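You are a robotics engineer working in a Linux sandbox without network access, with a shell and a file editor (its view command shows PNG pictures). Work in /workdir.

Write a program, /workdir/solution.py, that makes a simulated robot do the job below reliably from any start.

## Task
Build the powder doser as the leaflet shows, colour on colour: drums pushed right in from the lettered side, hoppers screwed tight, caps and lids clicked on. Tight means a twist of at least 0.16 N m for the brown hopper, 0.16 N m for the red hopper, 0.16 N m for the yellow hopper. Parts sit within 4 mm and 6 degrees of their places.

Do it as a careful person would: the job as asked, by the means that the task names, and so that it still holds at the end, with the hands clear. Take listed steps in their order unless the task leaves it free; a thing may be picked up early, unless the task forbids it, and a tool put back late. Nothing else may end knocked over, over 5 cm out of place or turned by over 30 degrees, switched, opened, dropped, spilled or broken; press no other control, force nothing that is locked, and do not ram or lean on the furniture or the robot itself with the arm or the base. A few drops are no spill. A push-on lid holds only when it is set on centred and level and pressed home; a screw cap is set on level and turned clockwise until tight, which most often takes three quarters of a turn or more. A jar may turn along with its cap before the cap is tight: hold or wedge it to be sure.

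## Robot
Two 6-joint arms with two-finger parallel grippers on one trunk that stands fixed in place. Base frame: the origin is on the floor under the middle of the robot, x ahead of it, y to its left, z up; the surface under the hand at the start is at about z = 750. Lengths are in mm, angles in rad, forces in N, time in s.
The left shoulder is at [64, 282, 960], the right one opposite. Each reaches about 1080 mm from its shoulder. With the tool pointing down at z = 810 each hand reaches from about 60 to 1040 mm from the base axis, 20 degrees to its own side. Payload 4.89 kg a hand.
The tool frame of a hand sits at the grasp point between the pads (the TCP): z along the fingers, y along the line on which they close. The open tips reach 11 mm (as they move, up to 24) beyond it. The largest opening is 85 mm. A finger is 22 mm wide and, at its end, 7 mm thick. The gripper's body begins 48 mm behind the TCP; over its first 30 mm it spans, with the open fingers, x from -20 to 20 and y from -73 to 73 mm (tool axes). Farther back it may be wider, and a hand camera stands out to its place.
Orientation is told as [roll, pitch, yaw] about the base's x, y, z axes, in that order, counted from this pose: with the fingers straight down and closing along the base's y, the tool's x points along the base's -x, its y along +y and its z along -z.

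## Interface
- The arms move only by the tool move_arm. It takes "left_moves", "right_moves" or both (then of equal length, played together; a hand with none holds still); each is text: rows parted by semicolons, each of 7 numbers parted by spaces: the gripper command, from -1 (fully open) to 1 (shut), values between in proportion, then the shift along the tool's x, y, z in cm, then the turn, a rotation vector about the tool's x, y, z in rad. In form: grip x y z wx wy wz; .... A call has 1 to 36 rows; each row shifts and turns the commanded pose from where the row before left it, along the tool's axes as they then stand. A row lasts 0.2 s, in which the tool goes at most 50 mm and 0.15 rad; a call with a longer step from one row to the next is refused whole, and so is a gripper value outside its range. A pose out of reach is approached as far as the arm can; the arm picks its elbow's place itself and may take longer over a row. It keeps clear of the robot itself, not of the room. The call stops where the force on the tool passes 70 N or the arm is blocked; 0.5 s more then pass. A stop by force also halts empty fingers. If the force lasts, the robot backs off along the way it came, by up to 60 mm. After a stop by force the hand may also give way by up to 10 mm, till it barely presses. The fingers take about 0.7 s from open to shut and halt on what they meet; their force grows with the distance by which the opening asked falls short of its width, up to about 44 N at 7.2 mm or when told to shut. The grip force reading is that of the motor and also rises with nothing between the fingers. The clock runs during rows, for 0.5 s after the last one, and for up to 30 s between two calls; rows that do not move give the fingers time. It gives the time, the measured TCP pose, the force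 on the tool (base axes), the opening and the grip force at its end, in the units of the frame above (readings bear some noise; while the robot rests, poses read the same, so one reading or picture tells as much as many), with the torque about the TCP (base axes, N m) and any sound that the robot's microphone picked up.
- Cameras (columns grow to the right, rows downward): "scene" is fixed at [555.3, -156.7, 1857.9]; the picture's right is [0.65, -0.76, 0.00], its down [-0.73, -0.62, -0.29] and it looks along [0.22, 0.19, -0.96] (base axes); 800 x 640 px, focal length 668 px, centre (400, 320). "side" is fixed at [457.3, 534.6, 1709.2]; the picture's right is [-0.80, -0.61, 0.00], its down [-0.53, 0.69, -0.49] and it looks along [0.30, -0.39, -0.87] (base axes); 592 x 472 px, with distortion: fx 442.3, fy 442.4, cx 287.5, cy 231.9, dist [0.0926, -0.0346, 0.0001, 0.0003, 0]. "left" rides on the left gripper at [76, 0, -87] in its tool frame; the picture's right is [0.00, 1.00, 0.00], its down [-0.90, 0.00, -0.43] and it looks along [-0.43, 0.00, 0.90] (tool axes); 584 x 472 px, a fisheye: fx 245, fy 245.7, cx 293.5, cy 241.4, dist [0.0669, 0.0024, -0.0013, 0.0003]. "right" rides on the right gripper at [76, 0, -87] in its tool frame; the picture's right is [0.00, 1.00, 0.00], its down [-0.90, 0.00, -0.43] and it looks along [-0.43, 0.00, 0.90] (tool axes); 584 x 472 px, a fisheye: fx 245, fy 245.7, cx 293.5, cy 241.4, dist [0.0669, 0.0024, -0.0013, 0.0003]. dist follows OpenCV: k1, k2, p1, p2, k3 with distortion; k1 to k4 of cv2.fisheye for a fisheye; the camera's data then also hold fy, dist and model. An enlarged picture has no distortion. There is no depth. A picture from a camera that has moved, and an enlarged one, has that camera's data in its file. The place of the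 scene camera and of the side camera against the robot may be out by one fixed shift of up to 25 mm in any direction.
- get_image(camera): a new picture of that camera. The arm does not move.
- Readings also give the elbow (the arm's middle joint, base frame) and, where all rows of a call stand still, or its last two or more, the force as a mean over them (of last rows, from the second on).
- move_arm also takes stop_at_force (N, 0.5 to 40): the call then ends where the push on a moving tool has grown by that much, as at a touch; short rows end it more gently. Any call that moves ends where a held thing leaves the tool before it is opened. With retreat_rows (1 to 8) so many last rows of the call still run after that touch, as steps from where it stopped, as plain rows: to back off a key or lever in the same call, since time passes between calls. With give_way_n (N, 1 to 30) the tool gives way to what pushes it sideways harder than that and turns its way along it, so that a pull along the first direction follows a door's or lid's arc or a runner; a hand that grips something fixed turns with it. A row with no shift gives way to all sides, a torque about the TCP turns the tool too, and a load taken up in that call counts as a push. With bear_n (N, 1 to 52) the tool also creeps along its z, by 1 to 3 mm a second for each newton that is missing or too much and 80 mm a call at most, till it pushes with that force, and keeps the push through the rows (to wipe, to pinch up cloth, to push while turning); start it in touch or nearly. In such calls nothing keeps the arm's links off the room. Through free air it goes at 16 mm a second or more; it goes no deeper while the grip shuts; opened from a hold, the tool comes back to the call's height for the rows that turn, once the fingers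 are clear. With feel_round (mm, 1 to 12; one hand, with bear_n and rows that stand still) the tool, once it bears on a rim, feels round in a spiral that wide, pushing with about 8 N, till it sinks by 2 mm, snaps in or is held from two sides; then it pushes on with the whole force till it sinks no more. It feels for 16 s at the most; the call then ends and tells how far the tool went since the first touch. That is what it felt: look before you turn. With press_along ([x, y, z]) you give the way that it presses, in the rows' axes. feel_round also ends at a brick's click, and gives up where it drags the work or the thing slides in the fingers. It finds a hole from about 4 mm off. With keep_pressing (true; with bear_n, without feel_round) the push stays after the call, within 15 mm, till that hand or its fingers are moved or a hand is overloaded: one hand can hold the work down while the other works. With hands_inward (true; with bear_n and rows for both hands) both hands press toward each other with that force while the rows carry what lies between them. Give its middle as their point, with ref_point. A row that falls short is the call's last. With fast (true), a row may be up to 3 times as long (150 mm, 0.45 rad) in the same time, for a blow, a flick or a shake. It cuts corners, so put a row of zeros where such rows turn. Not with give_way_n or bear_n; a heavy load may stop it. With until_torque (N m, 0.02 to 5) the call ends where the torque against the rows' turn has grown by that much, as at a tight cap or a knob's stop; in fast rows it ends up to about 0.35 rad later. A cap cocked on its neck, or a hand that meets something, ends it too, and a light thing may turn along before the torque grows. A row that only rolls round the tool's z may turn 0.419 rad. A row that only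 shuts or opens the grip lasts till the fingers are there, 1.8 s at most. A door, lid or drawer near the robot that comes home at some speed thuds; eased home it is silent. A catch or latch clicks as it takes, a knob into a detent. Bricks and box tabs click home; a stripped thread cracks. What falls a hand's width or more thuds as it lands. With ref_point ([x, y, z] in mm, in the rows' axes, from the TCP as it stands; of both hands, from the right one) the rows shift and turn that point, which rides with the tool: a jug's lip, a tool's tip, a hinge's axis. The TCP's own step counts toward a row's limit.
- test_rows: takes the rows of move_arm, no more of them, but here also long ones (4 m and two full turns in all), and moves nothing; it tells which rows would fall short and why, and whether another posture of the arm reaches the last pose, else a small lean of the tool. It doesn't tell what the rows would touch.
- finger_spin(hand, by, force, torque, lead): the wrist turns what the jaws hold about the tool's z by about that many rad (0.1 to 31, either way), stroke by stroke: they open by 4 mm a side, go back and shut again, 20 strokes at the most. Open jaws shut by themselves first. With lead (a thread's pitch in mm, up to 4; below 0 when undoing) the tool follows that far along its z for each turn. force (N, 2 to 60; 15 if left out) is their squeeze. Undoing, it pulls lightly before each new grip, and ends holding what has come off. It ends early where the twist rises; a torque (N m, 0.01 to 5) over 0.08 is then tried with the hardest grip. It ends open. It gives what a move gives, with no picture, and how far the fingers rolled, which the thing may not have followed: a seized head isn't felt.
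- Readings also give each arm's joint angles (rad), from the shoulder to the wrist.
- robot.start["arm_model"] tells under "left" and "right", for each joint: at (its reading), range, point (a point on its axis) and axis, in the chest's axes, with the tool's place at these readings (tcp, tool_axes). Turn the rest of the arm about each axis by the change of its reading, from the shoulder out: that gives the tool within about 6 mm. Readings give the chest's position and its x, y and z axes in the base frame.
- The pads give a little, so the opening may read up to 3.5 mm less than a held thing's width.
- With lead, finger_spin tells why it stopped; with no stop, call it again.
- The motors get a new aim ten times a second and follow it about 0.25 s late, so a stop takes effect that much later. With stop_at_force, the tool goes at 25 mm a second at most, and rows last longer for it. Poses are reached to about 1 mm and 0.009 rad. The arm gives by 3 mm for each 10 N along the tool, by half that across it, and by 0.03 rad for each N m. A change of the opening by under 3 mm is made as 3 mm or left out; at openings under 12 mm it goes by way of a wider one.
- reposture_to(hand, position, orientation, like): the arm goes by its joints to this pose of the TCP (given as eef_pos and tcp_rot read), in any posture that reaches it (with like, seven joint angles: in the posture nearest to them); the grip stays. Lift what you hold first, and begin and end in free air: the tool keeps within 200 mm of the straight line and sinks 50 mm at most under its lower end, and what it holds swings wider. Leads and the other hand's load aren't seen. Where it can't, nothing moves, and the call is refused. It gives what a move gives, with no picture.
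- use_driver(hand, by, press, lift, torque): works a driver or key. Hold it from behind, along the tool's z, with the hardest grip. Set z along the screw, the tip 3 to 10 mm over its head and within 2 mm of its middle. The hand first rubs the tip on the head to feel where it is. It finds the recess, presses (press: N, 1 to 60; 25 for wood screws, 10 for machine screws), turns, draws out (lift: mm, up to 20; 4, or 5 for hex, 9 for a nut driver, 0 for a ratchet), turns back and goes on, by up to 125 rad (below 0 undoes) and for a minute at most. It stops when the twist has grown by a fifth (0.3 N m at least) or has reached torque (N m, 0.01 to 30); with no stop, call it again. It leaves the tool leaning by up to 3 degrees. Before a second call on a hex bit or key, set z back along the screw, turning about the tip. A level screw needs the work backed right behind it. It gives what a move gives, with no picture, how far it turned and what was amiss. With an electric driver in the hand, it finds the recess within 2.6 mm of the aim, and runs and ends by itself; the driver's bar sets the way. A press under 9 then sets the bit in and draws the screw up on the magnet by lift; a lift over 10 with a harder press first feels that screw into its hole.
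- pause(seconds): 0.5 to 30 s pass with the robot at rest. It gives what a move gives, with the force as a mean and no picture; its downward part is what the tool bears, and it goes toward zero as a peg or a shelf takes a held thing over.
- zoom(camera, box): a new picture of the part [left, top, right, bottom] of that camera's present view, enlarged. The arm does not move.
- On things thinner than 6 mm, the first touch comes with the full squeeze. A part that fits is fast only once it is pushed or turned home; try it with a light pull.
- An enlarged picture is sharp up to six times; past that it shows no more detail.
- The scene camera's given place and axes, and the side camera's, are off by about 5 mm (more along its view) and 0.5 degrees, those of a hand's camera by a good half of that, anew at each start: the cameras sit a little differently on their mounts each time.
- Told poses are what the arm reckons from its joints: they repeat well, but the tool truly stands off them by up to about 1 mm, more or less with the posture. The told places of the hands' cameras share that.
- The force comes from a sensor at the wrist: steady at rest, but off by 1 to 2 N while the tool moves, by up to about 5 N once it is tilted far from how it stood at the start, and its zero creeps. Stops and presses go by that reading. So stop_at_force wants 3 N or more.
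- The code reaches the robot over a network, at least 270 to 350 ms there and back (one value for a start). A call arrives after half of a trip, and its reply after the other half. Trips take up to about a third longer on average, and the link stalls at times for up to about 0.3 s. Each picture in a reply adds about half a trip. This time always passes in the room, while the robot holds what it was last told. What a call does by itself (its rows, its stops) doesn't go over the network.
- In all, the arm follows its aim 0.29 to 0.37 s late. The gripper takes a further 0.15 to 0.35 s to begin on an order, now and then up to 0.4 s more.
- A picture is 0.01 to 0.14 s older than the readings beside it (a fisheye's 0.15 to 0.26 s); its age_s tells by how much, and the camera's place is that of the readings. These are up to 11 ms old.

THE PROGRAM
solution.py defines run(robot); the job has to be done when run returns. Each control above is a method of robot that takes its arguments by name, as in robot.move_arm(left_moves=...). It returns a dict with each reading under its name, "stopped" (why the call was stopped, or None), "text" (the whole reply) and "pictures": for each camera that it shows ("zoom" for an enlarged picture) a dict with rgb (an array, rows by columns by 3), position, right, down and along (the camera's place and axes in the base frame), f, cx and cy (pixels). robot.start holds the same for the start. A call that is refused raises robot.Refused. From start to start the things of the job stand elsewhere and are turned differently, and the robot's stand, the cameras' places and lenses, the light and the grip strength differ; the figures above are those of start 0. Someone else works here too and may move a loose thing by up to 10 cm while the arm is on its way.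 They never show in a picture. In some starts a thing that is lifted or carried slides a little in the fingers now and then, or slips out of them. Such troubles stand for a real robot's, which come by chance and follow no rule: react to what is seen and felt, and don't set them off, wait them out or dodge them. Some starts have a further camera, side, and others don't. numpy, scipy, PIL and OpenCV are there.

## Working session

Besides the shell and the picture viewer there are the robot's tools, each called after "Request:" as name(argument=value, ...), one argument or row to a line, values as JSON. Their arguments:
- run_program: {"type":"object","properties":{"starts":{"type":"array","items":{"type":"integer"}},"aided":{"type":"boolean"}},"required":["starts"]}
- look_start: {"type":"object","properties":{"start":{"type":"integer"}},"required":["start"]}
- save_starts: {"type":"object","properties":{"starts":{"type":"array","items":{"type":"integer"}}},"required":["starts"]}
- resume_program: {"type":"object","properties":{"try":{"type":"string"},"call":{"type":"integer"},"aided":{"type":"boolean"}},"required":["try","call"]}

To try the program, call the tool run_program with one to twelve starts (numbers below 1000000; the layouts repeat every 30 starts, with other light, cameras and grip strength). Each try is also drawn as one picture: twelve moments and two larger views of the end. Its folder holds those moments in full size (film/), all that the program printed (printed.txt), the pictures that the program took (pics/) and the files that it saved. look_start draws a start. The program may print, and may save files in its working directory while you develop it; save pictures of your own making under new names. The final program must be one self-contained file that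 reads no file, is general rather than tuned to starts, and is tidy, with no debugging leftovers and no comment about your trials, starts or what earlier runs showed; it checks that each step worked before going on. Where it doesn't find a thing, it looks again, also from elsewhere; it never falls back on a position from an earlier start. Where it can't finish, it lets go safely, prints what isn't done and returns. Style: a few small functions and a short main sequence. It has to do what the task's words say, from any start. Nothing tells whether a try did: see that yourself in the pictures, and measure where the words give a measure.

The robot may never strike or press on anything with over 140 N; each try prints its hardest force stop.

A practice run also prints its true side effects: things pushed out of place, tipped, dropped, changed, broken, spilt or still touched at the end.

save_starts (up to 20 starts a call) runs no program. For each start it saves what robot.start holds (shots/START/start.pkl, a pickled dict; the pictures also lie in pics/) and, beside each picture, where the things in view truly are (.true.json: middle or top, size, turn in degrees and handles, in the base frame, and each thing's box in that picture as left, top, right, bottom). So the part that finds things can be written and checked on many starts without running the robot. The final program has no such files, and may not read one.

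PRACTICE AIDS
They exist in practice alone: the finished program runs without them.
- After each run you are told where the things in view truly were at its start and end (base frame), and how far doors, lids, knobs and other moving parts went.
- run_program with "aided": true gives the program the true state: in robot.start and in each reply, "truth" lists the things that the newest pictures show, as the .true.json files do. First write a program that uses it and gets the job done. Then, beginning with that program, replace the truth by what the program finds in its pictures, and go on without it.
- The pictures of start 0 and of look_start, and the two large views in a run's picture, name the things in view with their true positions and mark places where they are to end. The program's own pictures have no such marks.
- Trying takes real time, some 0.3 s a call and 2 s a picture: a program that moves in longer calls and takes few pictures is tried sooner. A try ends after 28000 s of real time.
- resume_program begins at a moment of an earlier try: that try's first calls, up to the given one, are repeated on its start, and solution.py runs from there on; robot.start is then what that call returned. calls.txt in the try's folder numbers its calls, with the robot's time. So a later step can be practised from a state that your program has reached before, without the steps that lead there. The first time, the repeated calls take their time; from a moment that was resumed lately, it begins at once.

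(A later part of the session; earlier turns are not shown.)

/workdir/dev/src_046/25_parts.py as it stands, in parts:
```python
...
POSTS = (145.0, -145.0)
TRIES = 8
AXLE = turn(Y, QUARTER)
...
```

```bash
cd /workdir; cat dev/src/70_task.py; cat dev/build.py
```

```text
# ---------------------------------------------------------------- the job


def free_hands(bench):
    """Lets go of the bridge and sets down what is held; after a mishap, draws back from whatever was touched."""
    for arm in sorted(bench.arms, key=lambda arm: not arm.staying):
        if arm.load and bench.troubles > 3:
            arm.feel(shift(z=TABLE - arm.pose[2, 3]) @ arm.pose, 5, step=3)
            let_go(arm)
        elif arm.load:
            if arm.load.engaged:
                lift(bench, arm)
            weigh_up(arm, arm.picture(arm.load.hull))
            set_down(bench, arm)
        elif arm.staying or (bench.troubles and stride(arm.pose, arm.rest) > 30):
            let_go(arm)
    bench.troubles = 0


def attempt(bench, step, *arguments):
    """Frees the hands and does a step; true if the step leaves nothing to do."""
    try:
        free_hands(bench)
        return step(bench, *arguments)
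    except (Mishap, bench.refusal, ValueError, IndexError, cv2.error) as mishap:
        print(f"Mishap: {mishap}")
        bench.troubles += 1
        return False


def persist(tries, bench, step, *arguments):
    return any(attempt(bench, step, *arguments) for _ in range(tries))


def make_room(bench):
    for part in (bench.plinth, bench.bridge):
        persist(4, bench, draw_near, part)


def advance(bench, part):
    """Looks at a part and takes it one step nearer its seat; true once it is seen to be home."""
    for other in bench.parts:
        if other.built and other.doubted and (other is part.host or other.kind is CAP):
            relocate(bench, other)
    if not part.host.built:
        return False
    locate(bench, part)
    if part.home:
        return True
    if part.built and part.kind.proud:
        drive_home(bench, part)
    else:
        join(bench, fetch(bench, part))
    bench.refusals = 0
    return False


def reopen(bench, *kinds):
    """Has all parts of these kinds checked once more."""
    for part in bench.parts:
        part.done = part.done and part.kind not in kinds


def assemble(bench):
    """Works at the first part that is not done, till none is left or one cannot be set in."""
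    while todo := [part for part in bench.parts if not part.done and (part.tries or not part.built)]:
        part = todo[0]
        if not part.tries:
            return
        part.done = attempt(bench, advance, part)
        part.tries -= not part.done
        if bench.plinth.doubted and not bench.guests(bench.plinth):
            make_room(bench)
        if bench.troubles and not bench.bridge.built:  # they may have been knocked, and the bridge will cover them
            reopen(bench, CUP, POST)
        if bench.parts[-1].fast and not part.done:  # drums creep out as the doser is shaken
            reopen(bench, DRUM)


def run(robot):
    bench = Bench(robot)
    if persist(2, bench, survey):
        make_room(bench)
        assemble(bench)
    persist(6, bench, withdraw)
    undone = [str(part) for part in bench.parts if not part.finished]
    print("Not done: " + ", ".join(undone) if undone else "The doser is built.")
import glob,sys
pat='/workdir/dev/src/[1-8]*.py' if 'final' in sys.argv else '/workdir/dev/src/*.py'
s=''.join(open(f).read().rstrip('\n')+'\n\n\n' for f in sorted(glob.glob(pat))).rstrip('\n')+'\n'
compile(s,'solution.py','exec');open('/workdir/solution.py','w').write(s);print(len(s.splitlines()),'lines')
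```

```bash
cd /workdir; sed -i 's/^TRIES = 8/TRIES = 10/' dev/src/25_parts.py; awk 'length>120' dev/src/[1-8]*.py; python dev/build.py; export OMP_NUM_THREADS=1; timeout 500 python dev/mock.py 0 | tail -5; cp -r dev/src dev/src_047
```

```text
2176 lines
   yellow hopper False up=[ 0.3  1.  -0. ] plan 3.7 [r w56 l0.03] set_down 0.0 plan 1.2 [r w56 l0.79] join 0.6
The doser is built.
   {'cup': '0/0 0/0 0/0', 'upright': '0/0 0/0', 'bridge': '-75/0', 'cap': '0/0 0/0', 'housing': '0/0 0/0 0/0', 'drum': '75/70 75/70 75/70', 'hopper': '0/0 0/0 0/0', 'lid': '0/0 0/0 0/0'}
  calls 578 rows 4830 pics 230 cpu 30
MEM 254.648
```

```bash
cd /workdir; cat dev/src/60_handling.py
```

```text
# ---------------------------------------------------------------- choosing grips

REGRASP = 2.5


def stance_efforts(kind, grips, widths):
    """The effort of holding a part by each grip (columns) while it lies on a bare table in each stance (rows)."""
    tools = kind.stances[:, None, None] @ np.array(kind.spins)[:, None] @ grips
    low = np.zeros(tools.shape[:-2])
    for width in np.unique(widths):
        corners = np.vstack([grid(*box.T) for box in swept_boxes(width)])
        for stance, row in zip(tools, low):
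            row[:, widths == width] = (stance[:, widths == width, 2] @ np.c_[corners, np.ones(len(corners))].T).min(-1)
    return np.where((low > 1) & (lean(tools) < 1), lean(tools) ** 2 + 0.6 * (low < 2.4), np.inf).min(1)


def seat_efforts(bench, arm, part, grips, widths):
    """The effort of seating a part, for each of its seatings (rows) and each grip (columns)."""
    tools = part.goal(part.kind.proud) @ part.kind.seatings[:, None] @ grips
    cost = effort(bench, arm, tools, widths, bench.relief(part))
    if part.kind is DRUM:
        wrists = tools[..., :3, 3] - 200 * tools[..., :3, 2]
        cost += (np.maximum(arm.side * (bench.bridge.middle[1] - wrists[..., 1]) - 20, 0) / 15) ** 2
        cost[1:] += 12 if part.tries == TRIES else 1.5  # pocket up, unless that has led to trouble
    return cost


def pick_efforts(bench, arm, part):
    grips, widths, drawbacks = part.kind.grips
    tools = part.pose @ np.array(part.kind.spins)[:, None] @ grips
    return effort(bench, arm, tools, widths, bench.relief(part)) + drawbacks


def plan(bench, part):
    """The first grip on the cheapest way to a part's seat; the costs of going on, by stance and by next grip."""
    (grips, widths, drawbacks), landings = part.kind.grips, part.kind.landings
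    seats = np.array([seat_efforts(bench, arm, part, grips, widths).min(0) for arm in bench.arms])
    stances = stance_efforts(part.kind, grips, widths)
    detours, tipping = np.inf, landings != np.arange(len(landings))
    for _ in range(3):
        sequels = drawbacks + np.minimum(seats.min(0), detours)
        onward = REGRASP + tipping + (stances + sequels).min(1)[landings]
        detours = (stances + onward[:, None]).min(0)
    picks = np.array([pick_efforts(bench, arm, part) for arm in bench.arms])
    return bench.easiest(picks + np.minimum(seats, detours)[:, None]), onward, sequels


def regrip_efforts(bench, kind, stance, places, sequels):
    """How much harder than from the best of them it is to go on with a part from each of these places."""
    (grips, widths, _), relief = kind.grips, bench.relief()
    best = np.argsort(stance_efforts(kind, grips, widths)[stance] + sequels)[:16]
    holds = np.array(kind.spins)[:, None] @ grips[best]
    tools = places[:, None] @ holds[lean(places[0] @ holds).argmin(0), range(len(best))]
    cost = np.min([effort(bench, arm, tools, widths[best], relief) + sequels[best] for arm in bench.arms], (0, 2))
    return np.clip(np.minimum(cost, 99) - min(cost.min(), 99), 0, 6)


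# ---------------------------------------------------------------- picking and placing

SLIDES = np.array([*(shift(x) for x in (0, 5, -5, 10, -10)), *(shift(z=z) for z in (-5, 5, 10, 15, 20, 26, 32)),
                   *(shift(z=14) @ turn(Y, a) @ shift(z=-14) for a in (0.15, -0.15, 0.3, -0.3, 0.5, -0.5))])
HOPS = np.array([[(0, 0), (1.5, 0), (-1.5, 0)], [(0, 0), (0, 1.5), (0, -1.5)], [(2, 2), (-2, 0), (1, -2)]])


def reach_for(bench, arm, part, grip, opening, clear=CLEAR):
    """Brings the fingers to a pose in a part's frame, after a last look at the part."""
    arm.opening = min(opening, WIDEST)
    travel(bench, arm, part.pose @ grip @ shift(z=-clear))
    glance(bench, arm, part, (part.pose @ grip)[:3, 3])
    tool = part.pose @ grip
    arm.settle(tool @ shift(z=5 - clear))
    if arm.feel(tool, 5, step=4):
        bench.shunned.append(tool)
        raise Mishap(f"the fingers met something on their way to the {part}")
    arm.settle(tool)


def clasp(bench, arm, part, width):
    arm.jaws(0)
    if not -3 < arm.gap - width < 1.5:
        bench.shunned.append(arm.pose)
        raise Mishap(f"the fingers missed the {part} and shut to {arm.gap:.0f} mm")


def weigh_up(arm, view):
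    """Measures how the load sits between the fingers; marks it as doubted if the picture leaves that open."""
    part, T, tied = arm.load, arm.load.pose, springs((0.1, 3, 0.1), (30, 1, 30), arm.pose[:3, :3])
    for _ in range(2):
        T, share = best_fit(part.solid, arm.pose @ SLIDES @ inv(arm.pose) @ T, [view], stiffness=tied)
        if share > 0.6:
            break
    clear = share > 0.45 - 0.06 * min(part.misgivings, 2)
    if clear:
        part.pose, arm.grip = T, inv(T) @ arm.pose
    part.doubted = not clear or abs(arm.gap - arm.width) > 3


def vouch(arm, view):
    """Goes on only with a load whose place between the fingers is known."""
    weigh_up(arm, view)
    if arm.load.doubted:
        arm.load.misgivings += 1
        raise Mishap(f"the {arm.load} has shifted in the fingers")


def lift(bench, arm):
    """Raises the load: out of its seat if it sticks there, or else edging away from what may overhang it."""
    part = arm.load
    if part.engaged:
        move = pose((part.kind.lead + 6 - part.errors()[0]) * part.way_out)
    else:
        relief, hull = bench.relief(), part.hull[::3]
        moves = np.array([shift(z=14), *(shift(20 * np.cos(a), 20 * np.sin(a), 14) for a in around(8))])
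        points = np.vstack([hull, apply(arm.pose, hand_points(arm.width))])
        crowding = (relief.grown(20)[Relief.cells(apply(moves, hull))] > hull[:, 2].max()).mean(1)
        risk = relief.risk(apply(moves, points)) + relief.risk(apply((moves + np.eye(4)) / 2, points + 2 * Z))
        strain = np.minimum(arm.posture(shift(z=28) @ moves @ arm.pose).strain, 10)
        move = moves[np.argmin(risk + strain + 10 * crowding + 0.3 * moves[:, :2, 3].any(1))]
    arm.go(move @ arm.pose, step=8)
    arm.go(shift(z=28) @ arm.pose, step=15)


def pick(bench, part, side, spin, index):
    """Takes a part up by one of its grips; gives the arm that holds it."""
    arm, (grips, widths, _) = bench.arms[side], part.kind.grips
    grip, width = part.kind.spins[spin] @ grips[index], float(widths[index])
    reach_for(bench, arm, part, grip, width + SLACK)
    clasp(bench, arm, part, width)
    arm.load, arm.grip, arm.width, part.built = part, grip, width, False
    taken = arm.pose
    lift(bench, arm)
    vouch(arm, arm.picture(part.hull))
    if apply(inv(arm.grip) - inv(grip), part.solid.middle)[2] > 12:
        arm.feel(taken, 4, step=3)
        let_go(arm)
        raise Mishap(f"the {part} was sliding out of the fingers")
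    return arm


def let_go(arm):
    """Opens the fingers a little and draws them back."""
    arm.load, arm.staying = None, False
    arm.jaws(max(arm.gap + SLACK * (arm.opening < arm.gap - 1), arm.opening))
    arm.move(arm.pose @ shift(z=-CLEAR), step=20)


def free_spots(bench, part):
    """The best few places on bare table in front of the plinth."""
    free = bench.bare & (bench.heights(part).grown(4) == 0)
    room = cv2.distanceTransform(free.astype(np.uint8), cv2.DIST_L2, 5) * Relief.CELL
    offsets = grid(range(-280, -110, 20), range(-200, 201, 25))
    spots = np.c_[bench.plinth.middle[:2] + offsets, np.full(len(offsets), TABLE)]
    cost = np.maximum(100 - room[Relief.cells(spots)], 0) + 0.1 * norm(spots[:, :2] - (600, 0), axis=1)
    return spots[np.argsort(cost)[:12:3]]


def set_down(bench, arm, stance=None, sequels=None):
    """Sets the load down on a free spot: in a given stance or the easiest, or failing that just as it is held."""
    part, kind, relief = arm.load, arm.load.kind, bench.relief()
    stance = stance_efforts(kind, arm.grip[None], np.array([arm.width])).argmin() if stance is None else stance
    spins = kind.stances[stance] @ kind.spins
    attitudes = spins[lean(spins @ arm.grip).argmin()], kind.grounded(part.pose)
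    places = np.array([pose(spot) @ T @ U for U, spot, T in product(attitudes, free_spots(bench, part), ROUND)])
    cost = effort(bench, arm, places @ arm.grip, arm.width, relief) + np.repeat([0, 10], len(places) // 2)
    cost += np.maximum(relief.depth(apply(places, part.solid.hull[::3]), 10) - 1, 0)
    cost += (norm(rotvec(inv(part.pose) @ places), axis=1) * part.solid.radius / 250) ** 2
    if sequels is not None:
        cost[:len(cost) // 2] += regrip_efforts(bench, kind, stance, places[:len(cost) // 2], sequels)
    tool = places[bench.easiest(cost)] @ arm.grip
    travel(bench, arm, shift(z=50) @ tool)
    if not (arm.feel(shift(z=10) @ tool, 6, step=4) or arm.feel(shift(z=-12) @ tool, 4)):
        bench.shunned.append(tool)
        raise Mishap(f"nothing bears the {part} there")
    let_go(arm)


def fetch(bench, part):
    """Takes a part up in a grip that suits its seat, setting it down and taking it anew where that is needed."""
    for _ in range(5):
        choice, onward, sequels = plan(bench, part)
        arm = pick(bench, part, *choice)
        held = arm.grip[None], np.array([arm.width])
        detours = stance_efforts(part.kind, *held)[:, 0] + onward
        if seat_efforts(bench, arm, part, *held).min() < min(detours.min(), WORST):
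            return arm
        set_down(bench, arm, detours.argmin(), sequels)
        locate(bench, part)
    raise Mishap(f"no grip on the {part} suits its seat")


def steady(bench, worker, tool):
    """Brings one hand near a pose, and has the other hold the far end of the bridge, below the cap there."""
    travel(bench, worker, tool @ shift(z=-CLEAR))
    arm, inward = worker.other, worker.side * QUARTER
    cap = next(part for part in bench.parts if part.kind is CAP and part.station * arm.side > 0)
    cap.pose = pose(cap.pose[:3, 3], bench.bridge.pose[:3, :3])
    worker.staying = True
    try:
        reach_for(bench, arm, cap, shift(z=-13.5) @ aimed(inward, 0.4, inward) @ shift(z=-tip(56)), 72)
    finally:
        worker.staying = False
    arm.staying = True
    clasp(bench, arm, bench.bridge, 56)


def round_seat(part, points):
    return points[norm(points - part.goal()[:3, 3], axis=1) < 75 + part.solid.radius / 2]


def outlook(bench, arm, tool):
    """A pose near this one from which the camera sees the load's host past the gripper and the load."""
    part, host, relief = arm.load, arm.load.host, bench.relief()
    tools = np.array([pose(offset) @ tool for offset in grid((0, -75, 75, 150), [0], (0, 70))])
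    cost = effort(bench, arm, tools, arm.width, relief, 10) + norm((tools - tool)[:, :3, 3], axis=1) / 250
    cost += relief.risk(apply(tools @ inv(arm.grip), part.solid.hull[::5]))
    for k, T in enumerate(tools):
        view = arm.foresee(T)
        edges = apply(host.pose, host.solid.seen_edges(apply(inv(host.pose), view.eye))[0])
        cost[k] += 0.5 / (view.sees(round_seat(part, edges)).mean() + 0.05)
    return tools[np.argmin(cost)]


def line_up(bench, arm, views):
    """Measures the load and its host in one picture, taken from where the hand stands."""
    part, host = arm.load, arm.load.host
    view = arm.picture(np.vstack([part.hull, round_seat(part, host.hull)]))
    vouch(arm, view)
    views.append(screened(bench, host, view))
    if not refit(bench, host, views):
        raise Mishap(f"the {host} is not where it was")


def join(bench, arm):
    """Sets the load into its seat, trying round the measured place until it goes in, and lets go."""
    part, kind, snaps = arm.load, arm.load.kind, arm.snaps
    spin = kind.seatings[bench.easiest(seat_efforts(bench, arm, part, arm.grip[None], arm.width))[0]]
    across = part.host.pose[:3, [2, 1] if kind is DRUM else [0, 1]]

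    def tool(out, hop=(0, 0)):
        high = 1.5 * (kind is DRUM) * Z  # a drum that comes in high lifts its housing, one that comes in low jams
        return pose(across @ hop + high) @ part.goal(out) @ spin @ arm.grip

    def sunk():
        return part.errors()[0] < kind.proud + min(3.0, (kind.lead - kind.proud) / 2)

    first = outlook(bench, arm, tool(kind.lead + 35))
    if kind is DRUM:
        steady(bench, arm, first)
    for hops in HOPS:
        views = []
        travel(bench, arm, first)
        line_up(bench, arm, views)
        if stride(arm.pose, tool(kind.lead + 25)) > 30:
            travel(bench, arm, tool(kind.lead + 25))
        arm.go(tool(kind.lead + 8), step=20)
        line_up(bench, arm, views)
        for hop in hops:
            arm.settle(tool(kind.lead + 3, hop))
            arm.feel(tool(kind.proud - 3 * (kind is not DRUM), hop), 4 if kind is DRUM else 6, step=1.3)
            if not sunk() and kind is not DRUM:
                arm.wriggle(-part.way_out)
            elif not sunk() and part.errors()[0] < kind.lead - 6:
                arm.feel(tool(kind.proud, hop), 6, step=1.3)
            if sunk() or kind is HOPPER:  # a hopper is judged by sight, as drawing it off may lift its housing
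                part.built, part.fast = True, not kind.proud or (kind in (CAP, LID) and arm.snaps > snaps)
                return let_go(arm)
            arm.go(pose(part.way_out * (kind.lead + 4 - part.errors()[0])) @ arm.pose, step=10)
    raise Mishap(f"the {part} does not go in")
```

Request:
run_program(
  starts=[124,121,122,128,129,130,133,141,147,148],
)

```text
start 124: the program ran to its end; ended at 1741 s after 747 calls; force stops 0; side effects: linen napkin was pushed out of place; picture: runs/047_start124/film.png
truly, at the start (base frame, mm): doser plinth middle [845.0, 50.0, 758.0], turned -90.0 degrees; doser bridge middle [963.0, 52.0, 758.0], turned -89.0 degrees; beech upright middle [955.0, 265.0, 813.0], turned -90.0 degrees; beech upright middle [955.0, -165.0, 813.0], turned -90.0 degrees; portion cup middle [729.0, 182.0, 768.0], turned 24.0 degrees; brown valve housing middle [706.0, 53.0, 779.0], turned 129.0 degrees; dosing drum middle [778.0, 314.0, 772.0], turned -59.0 degrees; portion cup middle [974.0, 532.0, 768.0], turned 83.0 degrees; red valve housing middle [690.0, -129.0, 779.0], turned -124.0 degrees; dosing drum middle [766.0, -151.0, 772.0], turned -146.0 degrees; portion cup middle [665.0, -317.0, 768.0], turned 91.0 degrees; yellow valve housing middle [748.0, -436.0, 779.0], turned -22.0 degrees; dosing drum middle [755.0, -295.0, 776.0], turned -90.0 degrees; black locking cap middle [981.0, 397.0, 768.0], turned -123.0 degrees; black locking cap middle [1054.0, -240.0, 758.0], turned 125.0 degrees; brown hopper middle [870.0, 517.0, 780.0], turned 135.0 degrees
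truly, at the end (base frame, mm): doser plinth middle [806.0, 51.0, 758.0], turned -90.0 degrees; doser bridge middle [889.0, 51.0, 758.0], turned -90.0 degrees; beech upright middle [807.0, 197.0, 810.0], turned -90.0 degrees; beech upright middle [806.0, -94.0, 809.0], turned -90.0 degrees; portion cup middle [807.0, 50.0, 774.0], turned 31.0 degrees; brown valve housing middle [706.0, 53.0, 779.0], turned 129.0 degrees; dosing drum middle [776.0, 317.0, 772.0], turned -59.0 degrees; portion cup middle [806.0, 136.0, 774.0], turned 117.0 degrees; red valve housing middle [690.0, -129.0, 779.0], turned -124.0 degrees; dosing drum middle [766.0, -151.0, 772.0], turned -146.0 degrees; portion cup middle [807.0, -35.0, 774.0], turned 104.0 degrees; yellow valve housing middle [748.0, -436.0, 779.0], turned -22.0 degrees; dosing drum middle [755.0, -295.0, 776.0], turned -90.0 degrees; black locking cap middle [932.0, 293.0, 768.0], turned -116.0 degrees; black locking cap middle [1054.0, -240.0, 758.0], turned 125.0 degrees; brown hopper middle [823.0, 474.0, 788.0], turned 171.0 degrees
Mishap: the fingers met something on their way to the bridge
Mishap: there is no safe way to get at it
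Mishap: the fingers met something on their way to the bridge
Mishap: there is no safe way to get at it
Mishap: the fingers met something on their way to the bridge
Mishap: the fingers met something on their way to the bridge
Mishap: the fingers met something on their way to the bridge
Mishap: the fingers met something on their way to the bridge
Mishap: the fingers met something on their way to the bridge
Mishap: the fingers met something on their way to the bridge
Not done: bridge, cap, cap, red housing, brown housing, yellow housing, drum, drum, drum, red hopper, brown hopper, yellow hopper, red lid, brown lid, yellow lid

start 121: the program ran to its end; ended at 2361 s after 972 calls; force stops 0; side effects: none; picture: runs/047_start121/film.png
truly, at the start (base frame, mm): doser plinth middle [795.0, 0.0, 758.0], turned -90.0 degrees; doser bridge middle [916.0, 2.0, 758.0], turned -93.0 degrees; beech upright middle [890.0, 222.0, 813.0], turned -93.0 degrees; beech upright middle [905.0, -215.0, 813.0], turned -90.0 degrees; portion cup middle [880.0, 344.0, 778.0], turned 65.0 degrees; brown valve housing middle [691.0, 55.0, 779.0], turned -37.0 degrees; dosing drum middle [687.0, 356.0, 772.0], turned -94.0 degrees; portion cup middle [960.0, 399.0, 768.0], turned 0.0 degrees; red valve housing middle [625.0, -324.0, 779.0], turned -137.0 degrees; dosing drum middle [662.0, -254.0, 768.0], turned 93.0 degrees; portion cup middle [627.0, -151.0, 768.0], turned -25.0 degrees; yellow valve housing middle [797.0, -219.0, 789.0], turned -174.0 degrees; dosing drum middle [705.0, -345.0, 776.0], turned -90.0 degrees; black locking cap middle [976.0, 317.0, 758.0], turned 128.0 degrees; black locking cap middle [897.0, -328.0, 768.0], turned 106.0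 degrees; brown hopper middle [877.0, 437.0, 788.0], turned -17.0 degrees
truly, at the end (base frame, mm): doser plinth middle [795.0, 0.0, 758.0], turned -90.0 degrees; doser bridge middle [796.0, 0.0, 844.0], turned -90.0 degrees; beech upright middle [795.0, 145.0, 809.0], turned -90.0 degrees; beech upright middle [795.0, -145.0, 809.0], turned -90.0 degrees; portion cup middle [795.0, 0.0, 774.0], turned 42.0 degrees; brown valve housing middle [796.0, 84.0, 866.0], turned -90.0 degrees; dosing drum middle [784.0, 84.0, 868.0], turned -90.0 degrees; portion cup middle [795.0, 85.0, 774.0], turned -37.0 degrees; red valve housing middle [796.0, 0.0, 866.0], turned -90.0 degrees; dosing drum middle [783.0, 0.0, 868.0], turned -90.0 degrees; portion cup middle [795.0, -85.0, 774.0], turned -20.0 degrees; yellow valve housing middle [796.0, -85.0, 866.0], turned -92.0 degrees; dosing drum middle [785.0, -85.0, 868.0], turned -92.0 degrees; black locking cap middle [795.0, 145.0, 861.0], turned 106.0 degrees; black locking cap middle [795.0, -145.0, 861.0], turned 62.0 degrees; brown hopper middle [796.0, 84.0, 925.0], turned -45.0 degrees
Mishap: the upright was sliding out of the fingers
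The doser is built.

start 122: the program ran to its end; ended at 2868 s after 1169 calls; force stops 0; side effects: none; picture: runs/047_start122/film.png
truly, at the start (base frame, mm): doser plinth middle [833.0, -54.0, 758.0], turned -88.0 degrees; doser bridge middle [968.0, -53.0, 758.0], turned -93.0 degrees; beech upright middle [946.0, 168.0, 813.0], turned -93.0 degrees; beech upright middle [955.0, -265.0, 813.0], turned -90.0 degrees; portion cup middle [692.0, 152.0, 773.0], turned 56.0 degrees; brown valve housing middle [880.0, 162.0, 789.0], turned 98.0 degrees; dosing drum middle [751.0, 273.0, 776.0], turned -93.0 degrees; portion cup middle [966.0, 234.0, 778.0], turned 101.0 degrees; red valve housing middle [666.0, -456.0, 779.0], turned 15.0 degrees; dosing drum middle [665.0, -317.0, 762.0], turned -180.0 degrees; portion cup middle [679.0, -183.0, 768.0], turned -65.0 degrees; yellow valve housing middle [1024.0, -344.0, 779.0], turned 168.0 degrees; dosing drum middle [679.0, -365.0, 762.0], turned -42.0 degrees; black locking cap middle [899.0, 341.0, 768.0], turned -118.0 degrees; black locking cap middle [905.0, -362.0, 768.0], turned -163.0 degrees; brown hopper middle [1086.0, 393.0, 778.0], turned 14.0 degrees
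truly, at the end (base frame, mm): doser plinth middle [810.0, -55.0, 758.0], turned -88.0 degrees; doser bridge middle [811.0, -55.0, 844.0], turned -88.0 degrees; beech upright middle [807.0, 90.0, 809.0], turned -88.0 degrees; beech upright middle [815.0, -200.0, 809.0], turned -88.0 degrees; portion cup middle [811.0, -53.0, 774.0], turned 130.0 degrees; brown valve housing middle [809.0, 30.0, 866.0], turned -88.0 degrees; dosing drum middle [797.0, 30.0, 868.0], turned -88.0 degrees; portion cup middle [808.0, 30.0, 774.0], turned 140.0 degrees; red valve housing middle [811.0, -55.0, 866.0], turned -87.0 degrees; dosing drum middle [798.0, -55.0, 868.0], turned -87.0 degrees; portion cup middle [813.0, -140.0, 774.0], turned -58.0 degrees; yellow valve housing middle [813.0, -140.0, 866.0], turned -89.0 degrees; dosing drum middle [801.0, -140.0, 868.0], turned -89.0 degrees; black locking cap middle [807.0, 90.0, 861.0], turned 7.0 degrees; black locking cap middle [815.0, -200.0, 861.0], turned -158.0 degrees; brown hopper middle [809.0, 30.0, 925.0], turned 170.0 degrees
Mishap: the red hopper slipped out of the fingers
The doser is built.

start 128: the program ran to its end; ended at 3184 s after 1326 calls; force stops 0; side effects: none; picture: runs/047_start128/film.png
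truly, at the start (base frame, mm): doser plinth middle [745.0, 100.0, 758.0], turned -90.0 degrees; doser bridge middle [874.0, 88.0, 758.0], turned -88.0 degrees; beech upright middle [829.0, 309.0, 813.0], turned -94.0 degrees; beech upright middle [855.0, -115.0, 813.0], turned -90.0 degrees; portion cup middle [617.0, 71.0, 768.0], turned -124.0 degrees; brown valve housing middle [594.0, 169.0, 779.0], turned -20.0 degrees; dosing drum middle [537.0, 470.0, 762.0], turned 111.0 degrees; portion cup middle [686.0, 329.0, 778.0], turned 152.0 degrees; red valve housing middle [576.0, -31.0, 779.0], turned -111.0 degrees; dosing drum middle [555.0, -180.0, 762.0], turned -165.0 degrees; portion cup middle [684.0, -136.0, 778.0], turned -180.0 degrees; yellow valve housing middle [767.0, -353.0, 779.0], turned 89.0 degrees; dosing drum middle [655.0, -245.0, 776.0], turned -90.0 degrees; black locking cap middle [837.0, 433.0, 768.0], turned -94.0 degrees; black locking cap middle [781.0, -145.0, 768.0], turned -100.0 degrees; brown hopper middle [797.0, 523.0, 788.0], turned 116.0 degrees
truly, at the end (base frame, mm): doser plinth middle [745.0, 100.0, 758.0], turned -90.0 degrees; doser bridge middle [746.0, 100.0, 844.0], turned -90.0 degrees; beech upright middle [745.0, 245.0, 809.0], turned -90.0 degrees; beech upright middle [745.0, -45.0, 809.0], turned -90.0 degrees; portion cup middle [745.0, 99.0, 774.0], turned -121.0 degrees; brown valve housing middle [745.0, 185.0, 866.0], turned -90.0 degrees; dosing drum middle [733.0, 185.0, 868.0], turned -90.0 degrees; portion cup middle [745.0, 185.0, 774.0], turned 126.0 degrees; red valve housing middle [745.0, 100.0, 866.0], turned -92.0 degrees; dosing drum middle [734.0, 100.0, 868.0], turned -92.0 degrees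; portion cup middle [746.0, 16.0, 774.0], turned -170.0 degrees; yellow valve housing middle [746.0, 15.0, 866.0], turned -90.0 degrees; dosing drum middle [735.0, 15.0, 868.0], turned -90.0 degrees; black locking cap middle [745.0, 245.0, 861.0], turned -21.0 degrees; black locking cap middle [745.0, -45.0, 861.0], turned -149.0 degrees; brown hopper middle [745.0, 185.0, 925.0], turned -29.0 degrees
The doser is built.

start 129: the program ran to its end; ended at 2397 s after 994 calls; force stops 0; side effects: none; picture: runs/047_start129/film.png
truly, at the start (base frame, mm): doser plinth middle [745.0, 50.0, 758.0], turned -90.0 degrees; doser bridge middle [875.0, 50.0, 758.0], turned -90.0 degrees; beech upright middle [855.0, 265.0, 813.0], turned -90.0 degrees; beech upright middle [855.0, -165.0, 813.0], turned -90.0 degrees; portion cup middle [586.0, 250.0, 768.0], turned -25.0 degrees; brown valve housing middle [743.0, 475.0, 789.0], turned 144.0 degrees; dosing drum middle [666.0, 285.0, 772.0], turned 133.0 degrees; portion cup middle [953.0, 477.0, 768.0], turned 57.0 degrees; red valve housing middle [647.0, -1.0, 779.0], turned 52.0 degrees; dosing drum middle [608.0, -187.0, 768.0], turned 83.0 degrees; portion cup middle [764.0, -207.0, 778.0], turned 178.0 degrees; yellow valve housing middle [927.0, -358.0, 779.0], turned -4.0 degrees; dosing drum middle [655.0, -295.0, 776.0], turned -90.0 degrees; black locking cap middle [919.0, 407.0, 758.0], turned -26.0 degrees; black locking cap middle [908.0, -261.0, 761.0], turned 82.0 degrees; brown hopper middle [820.0, 441.0, 788.0], turned -93.0 degrees
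truly, at the end (base frame, mm): doser plinth middle [745.0, 50.0, 758.0], turned -90.0 degrees; doser bridge middle [746.0, 50.0, 844.0], turned -90.0 degrees; beech upright middle [746.0, 195.0, 809.0], turned -90.0 degrees; beech upright middle [745.0, -95.0, 809.0], turned -90.0 degrees; portion cup middle [745.0, 50.0, 774.0], turned -42.0 degrees; brown valve housing middle [746.0, 136.0, 866.0], turned -91.0 degrees; dosing drum middle [735.0, 136.0, 868.0], turned -91.0 degrees; portion cup middle [746.0, 135.0, 774.0], turned 31.0 degrees; red valve housing middle [746.0, 50.0, 866.0], turned -91.0 degrees; dosing drum middle [735.0, 50.0, 868.0], turned -91.0 degrees; portion cup middle [745.0, -36.0, 774.0], turned -178.0 degrees; yellow valve housing middle [745.0, -35.0, 866.0], turned -91.0 degrees; dosing drum middle [734.0, -34.0, 868.0], turned -91.0 degrees; black locking cap middle [746.0, 195.0, 861.0], turned -10.0 degrees; black locking cap middle [745.0, -95.0, 861.0], turned 49.0 degrees; brown hopper middle [746.0, 136.0, 925.0], turned -29.0 degrees
The doser is built.

start 130: the program ran to its end; ended at 2706 s after 1142 calls; force stops 0; side effects: none; picture: runs/047_start130/film.png
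truly, at the start (base frame, mm): doser plinth middle [694.0, -53.0, 758.0], turned -85.0 degrees; doser bridge middle [825.0, -50.0, 758.0], turned -90.0 degrees; beech upright middle [808.0, 176.0, 813.0], turned -86.0 degrees; beech upright middle [813.0, -281.0, 813.0], turned -92.0 degrees; portion cup middle [538.0, 40.0, 768.0], turned 4.0 degrees; brown valve housing middle [576.0, 168.0, 789.0], turned 11.0 degrees; dosing drum middle [518.0, 308.0, 762.0], turned -61.0 degrees; portion cup middle [708.0, 413.0, 773.0], turned -64.0 degrees; red valve housing middle [897.0, -434.0, 779.0], turned -152.0 degrees; dosing drum middle [611.0, -354.0, 776.0], turned -92.0 degrees; portion cup middle [534.0, -333.0, 768.0], turned -171.0 degrees; yellow valve housing middle [914.0, -358.0, 779.0], turned -105.0 degrees; dosing drum middle [609.0, -404.0, 776.0], turned -92.0 degrees; black locking cap middle [876.0, 301.0, 758.0], turned -45.0 degrees; black locking cap middle [893.0, -290.0, 758.0], turned 159.0 degrees; brown hopper middle [888.0, 463.0, 778.0], turned 55.0 degrees
truly, at the end (base frame, mm): doser plinth middle [695.0, -53.0, 758.0], turned -85.0 degrees; doser bridge middle [694.0, -54.0, 844.0], turned -85.0 degrees; beech upright middle [682.0, 91.0, 809.0], turned -85.0 degrees; beech upright middle [707.0, -198.0, 809.0], turned -85.0 degrees; portion cup middle [695.0, -54.0, 774.0], turned -5.0 degrees; brown valve housing middle [687.0, 31.0, 866.0], turned -87.0 degrees; dosing drum middle [676.0, 31.0, 868.0], turned -87.0 degrees; portion cup middle [687.0, 30.0, 774.0], turned -162.0 degrees; red valve housing middle [695.0, -53.0, 866.0], turned -86.0 degrees; dosing drum middle [682.0, -55.0, 868.0], turned -86.0 degrees;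 portion cup middle [703.0, -138.0, 774.0], turned -141.0 degrees; yellow valve housing middle [701.0, -138.0, 866.0], turned -87.0 degrees; dosing drum middle [689.0, -139.0, 868.0], turned -87.0 degrees; black locking cap middle [682.0, 91.0, 861.0], turned -63.0 degrees; black locking cap middle [707.0, -198.0, 861.0], turned -37.0 degrees; brown hopper middle [687.0, 31.0, 925.0], turned -128.0 degrees
Mishap: the cup is not where it was
The doser is built.

start 133: the program ran to its end; ended at 2235 s after 953 calls; force stops 0; side effects: none; picture: runs/047_start133/film.png
truly, at the start (base frame, mm): doser plinth middle [755.0, 56.0, 758.0], turned -92.0 degrees; doser bridge middle [868.0, 67.0, 758.0], turned -87.0 degrees; beech upright middle [840.0, 278.0, 813.0], turned -91.0 degrees; beech upright middle [865.0, -156.0, 813.0], turned -90.0 degrees; portion cup middle [606.0, 147.0, 768.0], turned 121.0 degrees; brown valve housing middle [924.0, 467.0, 779.0], turned -19.0 degrees; dosing drum middle [642.0, 376.0, 776.0], turned -91.0 degrees; portion cup middle [723.0, 498.0, 778.0], turned 134.0 degrees; red valve housing middle [589.0, -72.0, 779.0], turned 7.0 degrees; dosing drum middle [611.0, -193.0, 767.0], turned 107.0 degrees; portion cup middle [637.0, 31.0, 768.0], turned 39.0 degrees; yellow valve housing middle [562.0, -311.0, 779.0], turned -64.0 degrees; dosing drum middle [665.0, -286.0, 776.0], turned -90.0 degrees; black locking cap middle [921.0, 415.0, 758.0], turned 119.0 degrees; black locking cap middle [895.0, -193.0, 768.0], turned 56.0 degrees; brown hopper middle [814.0, 450.0, 788.0], turned -179.0 degrees
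truly, at the end (base frame, mm): doser plinth middle [755.0, 56.0, 758.0], turned -92.0 degrees; doser bridge middle [755.0, 56.0, 844.0], turned -92.0 degrees; beech upright middle [760.0, 201.0, 809.0], turned -92.0 degrees; beech upright middle [751.0, -89.0, 809.0], turned -92.0 degrees; portion cup middle [756.0, 56.0, 774.0], turned 120.0 degrees; brown valve housing middle [758.0, 141.0, 866.0], turned -93.0 degrees; dosing drum middle [745.0, 141.0, 868.0], turned -93.0 degrees; portion cup middle [758.0, 141.0, 774.0], turned 92.0 degrees; red valve housing middle [755.0, 55.0, 866.0], turned -92.0 degrees; dosing drum middle [743.0, 56.0, 868.0], turned -92.0 degrees; portion cup middle [753.0, -29.0, 774.0], turned 34.0 degrees; yellow valve housing middle [753.0, -29.0, 866.0], turned -91.0 degrees; dosing drum middle [740.0, -29.0, 868.0], turned -91.0 degrees; black locking cap middle [760.0, 201.0, 861.0], turned -179.0 degrees; black locking cap middle [751.0, -89.0, 861.0], turned 108.0 degrees; brown hopper middle [758.0, 141.0, 925.0], turned -49.0 degrees
The doser is built.

start 141: the program ran to its end; ended at 2431 s after 999 calls; force stops 0; side effects: none; picture: runs/047_start141/film.png
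truly, at the start (base frame, mm): doser plinth middle [767.0, -94.0, 758.0], turned -92.0 degrees; doser bridge middle [875.0, -100.0, 758.0], turned -90.0 degrees; beech upright middle [855.0, 115.0, 813.0], turned -90.0 degrees; beech upright middle [867.0, -320.0, 813.0], turned -92.0 degrees; portion cup middle [899.0, 178.0, 776.0], turned -79.0 degrees; brown valve housing middle [812.0, 316.0, 789.0], turned -38.0 degrees; dosing drum middle [687.0, 274.0, 772.0], turned -79.0 degrees; portion cup middle [621.0, 62.0, 768.0], turned -93.0 degrees; red valve housing middle [792.0, -323.0, 789.0], turned -92.0 degrees; dosing drum middle [665.0, -394.0, 776.0], turned -92.0 degrees; portion cup middle [823.0, -397.0, 778.0], turned -8.0 degrees; yellow valve housing middle [637.0, -203.0, 779.0], turned -152.0 degrees; dosing drum middle [663.0, -444.0, 776.0], turned -92.0 degrees; black locking cap middle [907.0, 258.0, 758.0], turned 34.0 degrees; black locking cap middle [908.0, -433.0, 763.0], turned -34.0 degrees; brown hopper middle [874.0, 382.0, 778.0], turned 135.0 degrees
truly, at the end (base frame, mm): doser plinth middle [766.0, -95.0, 758.0], turned -92.0 degrees; doser bridge middle [766.0, -95.0, 844.0], turned -93.0 degrees; beech upright middle [772.0, 50.0, 809.0], turned -92.0 degrees; beech upright middle [760.0, -240.0, 809.0], turned -92.0 degrees; portion cup middle [769.0, -10.0, 774.0], turned -63.0 degrees; brown valve housing middle [770.0, -10.0, 866.0], turned -93.0 degrees; dosing drum middle [759.0, -10.0, 868.0], turned -93.0 degrees; portion cup middle [766.0, -94.0, 774.0], turned -111.0 degrees; red valve housing middle [766.0, -95.0, 866.0], turned -93.0 degrees; dosing drum middle [754.0, -94.0, 868.0], turned -93.0 degrees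; portion cup middle [763.0, -180.0, 774.0], turned 76.0 degrees; yellow valve housing middle [762.0, -180.0, 866.0], turned -93.0 degrees; dosing drum middle [751.0, -179.0, 868.0], turned -93.0 degrees; black locking cap middle [772.0, 50.0, 861.0], turned -5.0 degrees; black locking cap middle [760.0, -240.0, 861.0], turned 119.0 degrees; brown hopper middle [770.0, -10.0, 925.0], turned 23.0 degrees
Mishap: the drum slipped out of the fingers
The doser is built.

start 147: the program ran to its end; ended at 2471 s after 1005 calls; force stops 0; side effects: none; picture: runs/047_start147/film.png
truly, at the start (base frame, mm): doser plinth middle [807.0, -44.0, 758.0], turned -87.0 degrees; doser bridge middle [924.0, -60.0, 758.0], turned -89.0 degrees; beech upright middle [911.0, 186.0, 813.0], turned -87.0 degrees; beech upright middle [905.0, -265.0, 813.0], turned -90.0 degrees; portion cup middle [637.0, 97.0, 768.0], turned 28.0 degrees; brown valve housing middle [671.0, 312.0, 789.0], turned 110.0 degrees; dosing drum middle [754.0, 252.0, 772.0], turned 180.0 degrees; portion cup middle [762.0, 365.0, 778.0], turned 169.0 degrees; red valve housing middle [700.0, -186.0, 779.0], turned 95.0 degrees; dosing drum middle [705.0, -345.0, 776.0], turned -90.0 degrees; portion cup middle [957.0, -386.0, 773.0], turned 67.0 degrees; yellow valve housing middle [634.0, -371.0, 779.0], turned 28.0 degrees; dosing drum middle [705.0, -395.0, 776.0], turned -90.0 degrees; black locking cap middle [930.0, 304.0, 768.0], turned 72.0 degrees; black locking cap middle [990.0, -303.0, 758.0], turned 108.0 degrees; brown hopper middle [946.0, 367.0, 786.0], turned 3.0 degrees
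truly, at the end (base frame, mm): doser plinth middle [807.0, -44.0, 758.0], turned -87.0 degrees; doser bridge middle [807.0, -45.0, 844.0], turned -87.0 degrees; beech upright middle [800.0, 100.0, 809.0], turned -87.0 degrees; beech upright middle [814.0, -190.0, 809.0], turned -87.0 degrees; portion cup middle [807.0, -45.0, 774.0], turned 92.0 degrees; brown valve housing middle [803.0, 40.0, 866.0], turned -88.0 degrees; dosing drum middle [791.0, 40.0, 868.0], turned -88.0 degrees; portion cup middle [803.0, 40.0, 774.0], turned 156.0 degrees; red valve housing middle [807.0, -45.0, 866.0], turned -89.0 degrees; dosing drum middle [795.0, -45.0, 868.0], turned -89.0 degrees; portion cup middle [810.0, -130.0, 774.0], turned 125.0 degrees; yellow valve housing middle [810.0, -130.0, 866.0], turned -89.0 degrees; dosing drum middle [798.0, -130.0, 868.0], turned -89.0 degrees; black locking cap middle [800.0, 100.0, 861.0], turned 90.0 degrees; black locking cap middle [814.0, -190.0, 861.0], turned 105.0 degrees; brown hopper middle [803.0, 40.0, 925.0], turned -20.0 degrees
Mishap: the drum slipped out of the fingers
Mishap: the drum slipped out of the fingers
The doser is built.

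start 148: the program ran to its end; ended at 2766 s after 1197 calls; force stops 0; side effects: none; picture: runs/047_start148/film.png
truly, at the start (base frame, mm): doser plinth middle [779.0, -47.0, 758.0], turned -97.0 degrees; doser bridge middle [928.0, -56.0, 758.0], turned -90.0 degrees; beech upright middle [905.0, 165.0, 813.0], turned -90.0 degrees; beech upright middle [905.0, -265.0, 813.0], turned -90.0 degrees; portion cup middle [639.0, -2.0, 768.0], turned -157.0 degrees; brown valve housing middle [908.0, 386.0, 789.0], turned -90.0 degrees; dosing drum middle [705.0, 260.0, 776.0], turned -90.0 degrees; portion cup middle [633.0, 163.0, 768.0], turned -173.0 degrees; red valve housing middle [624.0, -391.0, 779.0], turned -33.0 degrees; dosing drum middle [741.0, -320.0, 772.0], turned -177.0 degrees; portion cup middle [619.0, -263.0, 768.0], turned -170.0 degrees; yellow valve housing middle [1000.0, -481.0, 772.0], turned 57.0 degrees; dosing drum middle [705.0, -395.0, 776.0], turned -90.0 degrees; black locking cap middle [933.0, 257.0, 768.0], turned 76.0 degrees; black locking cap middle [986.0, -359.0, 758.0], turned 130.0 degrees; brown hopper middle [836.0, 371.0, 788.0], turned 7.0 degrees
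truly, at the end (base frame, mm): doser plinth middle [779.0, -47.0, 758.0], turned -97.0 degrees; doser bridge middle [780.0, -47.0, 844.0], turned -97.0 degrees; beech upright middle [797.0, 97.0, 809.0], turned -97.0 degrees; beech upright middle [762.0, -191.0, 809.0], turned -97.0 degrees; portion cup middle [779.0, -47.0, 774.0], turned -170.0 degrees; brown valve housing middle [790.0, 37.0, 866.0], turned -97.0 degrees; dosing drum middle [778.0, 39.0, 868.0], turned -97.0 degrees; portion cup middle [790.0, 37.0, 774.0], turned 176.0 degrees; red valve housing middle [781.0, -47.0, 866.0], turned -97.0 degrees; dosing drum middle [769.0, -46.0, 868.0], turned -97.0 degrees; portion cup middle [770.0, -132.0, 774.0], turned -160.0 degrees; yellow valve housing middle [771.0, -132.0, 866.0], turned -97.0 degrees; dosing drum middle [759.0, -131.0, 868.0], turned -97.0 degrees; black locking cap middle [797.0, 97.0, 861.0], turned 32.0 degrees; black locking cap middle [762.0, -191.0, 861.0], turned 136.0 degrees; brown hopper middle [790.0, 37.0, 925.0], turned -65.0 degrees
Mishap: the cup is not where it was
Mishap: the cup has shifted in the fingers
Mishap: the drum slipped out of the fingers
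Mishap: the red hopper slipped out of the fingers
The doser is built.
```

```bash
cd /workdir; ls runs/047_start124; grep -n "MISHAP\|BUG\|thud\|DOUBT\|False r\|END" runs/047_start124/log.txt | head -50
```

```text
calls.txt
chart.npz
film
film.png
fits.pkl
log.txt
parts.pkl
pics
printed.txt
solution.py
163:   829 c382 p141 MISHAP the fingers met something on their way to the bridge
210:   993 c445 p159 MISHAP there is no safe way to get at it
236:  1079 c480 p172 MISHAP the fingers met something on their way to the bridge
260:  1155 c510 p184 MISHAP there is no safe way to get at it
286:  1245 c545 p197 MISHAP the fingers met something on their way to the bridge
312:  1328 c580 p210 MISHAP the fingers met something on their way to the bridge
338:  1418 c615 p223 MISHAP the fingers met something on their way to the bridge
364:  1500 c650 p236 MISHAP the fingers met something on their way to the bridge
390:  1589 c685 p249 MISHAP the fingers met something on their way to the bridge
416:  1672 c720 p262 MISHAP the fingers met something on their way to the bridge
438:  1740 c747 p272 END wall 2645 cpu 195 mem 357
```

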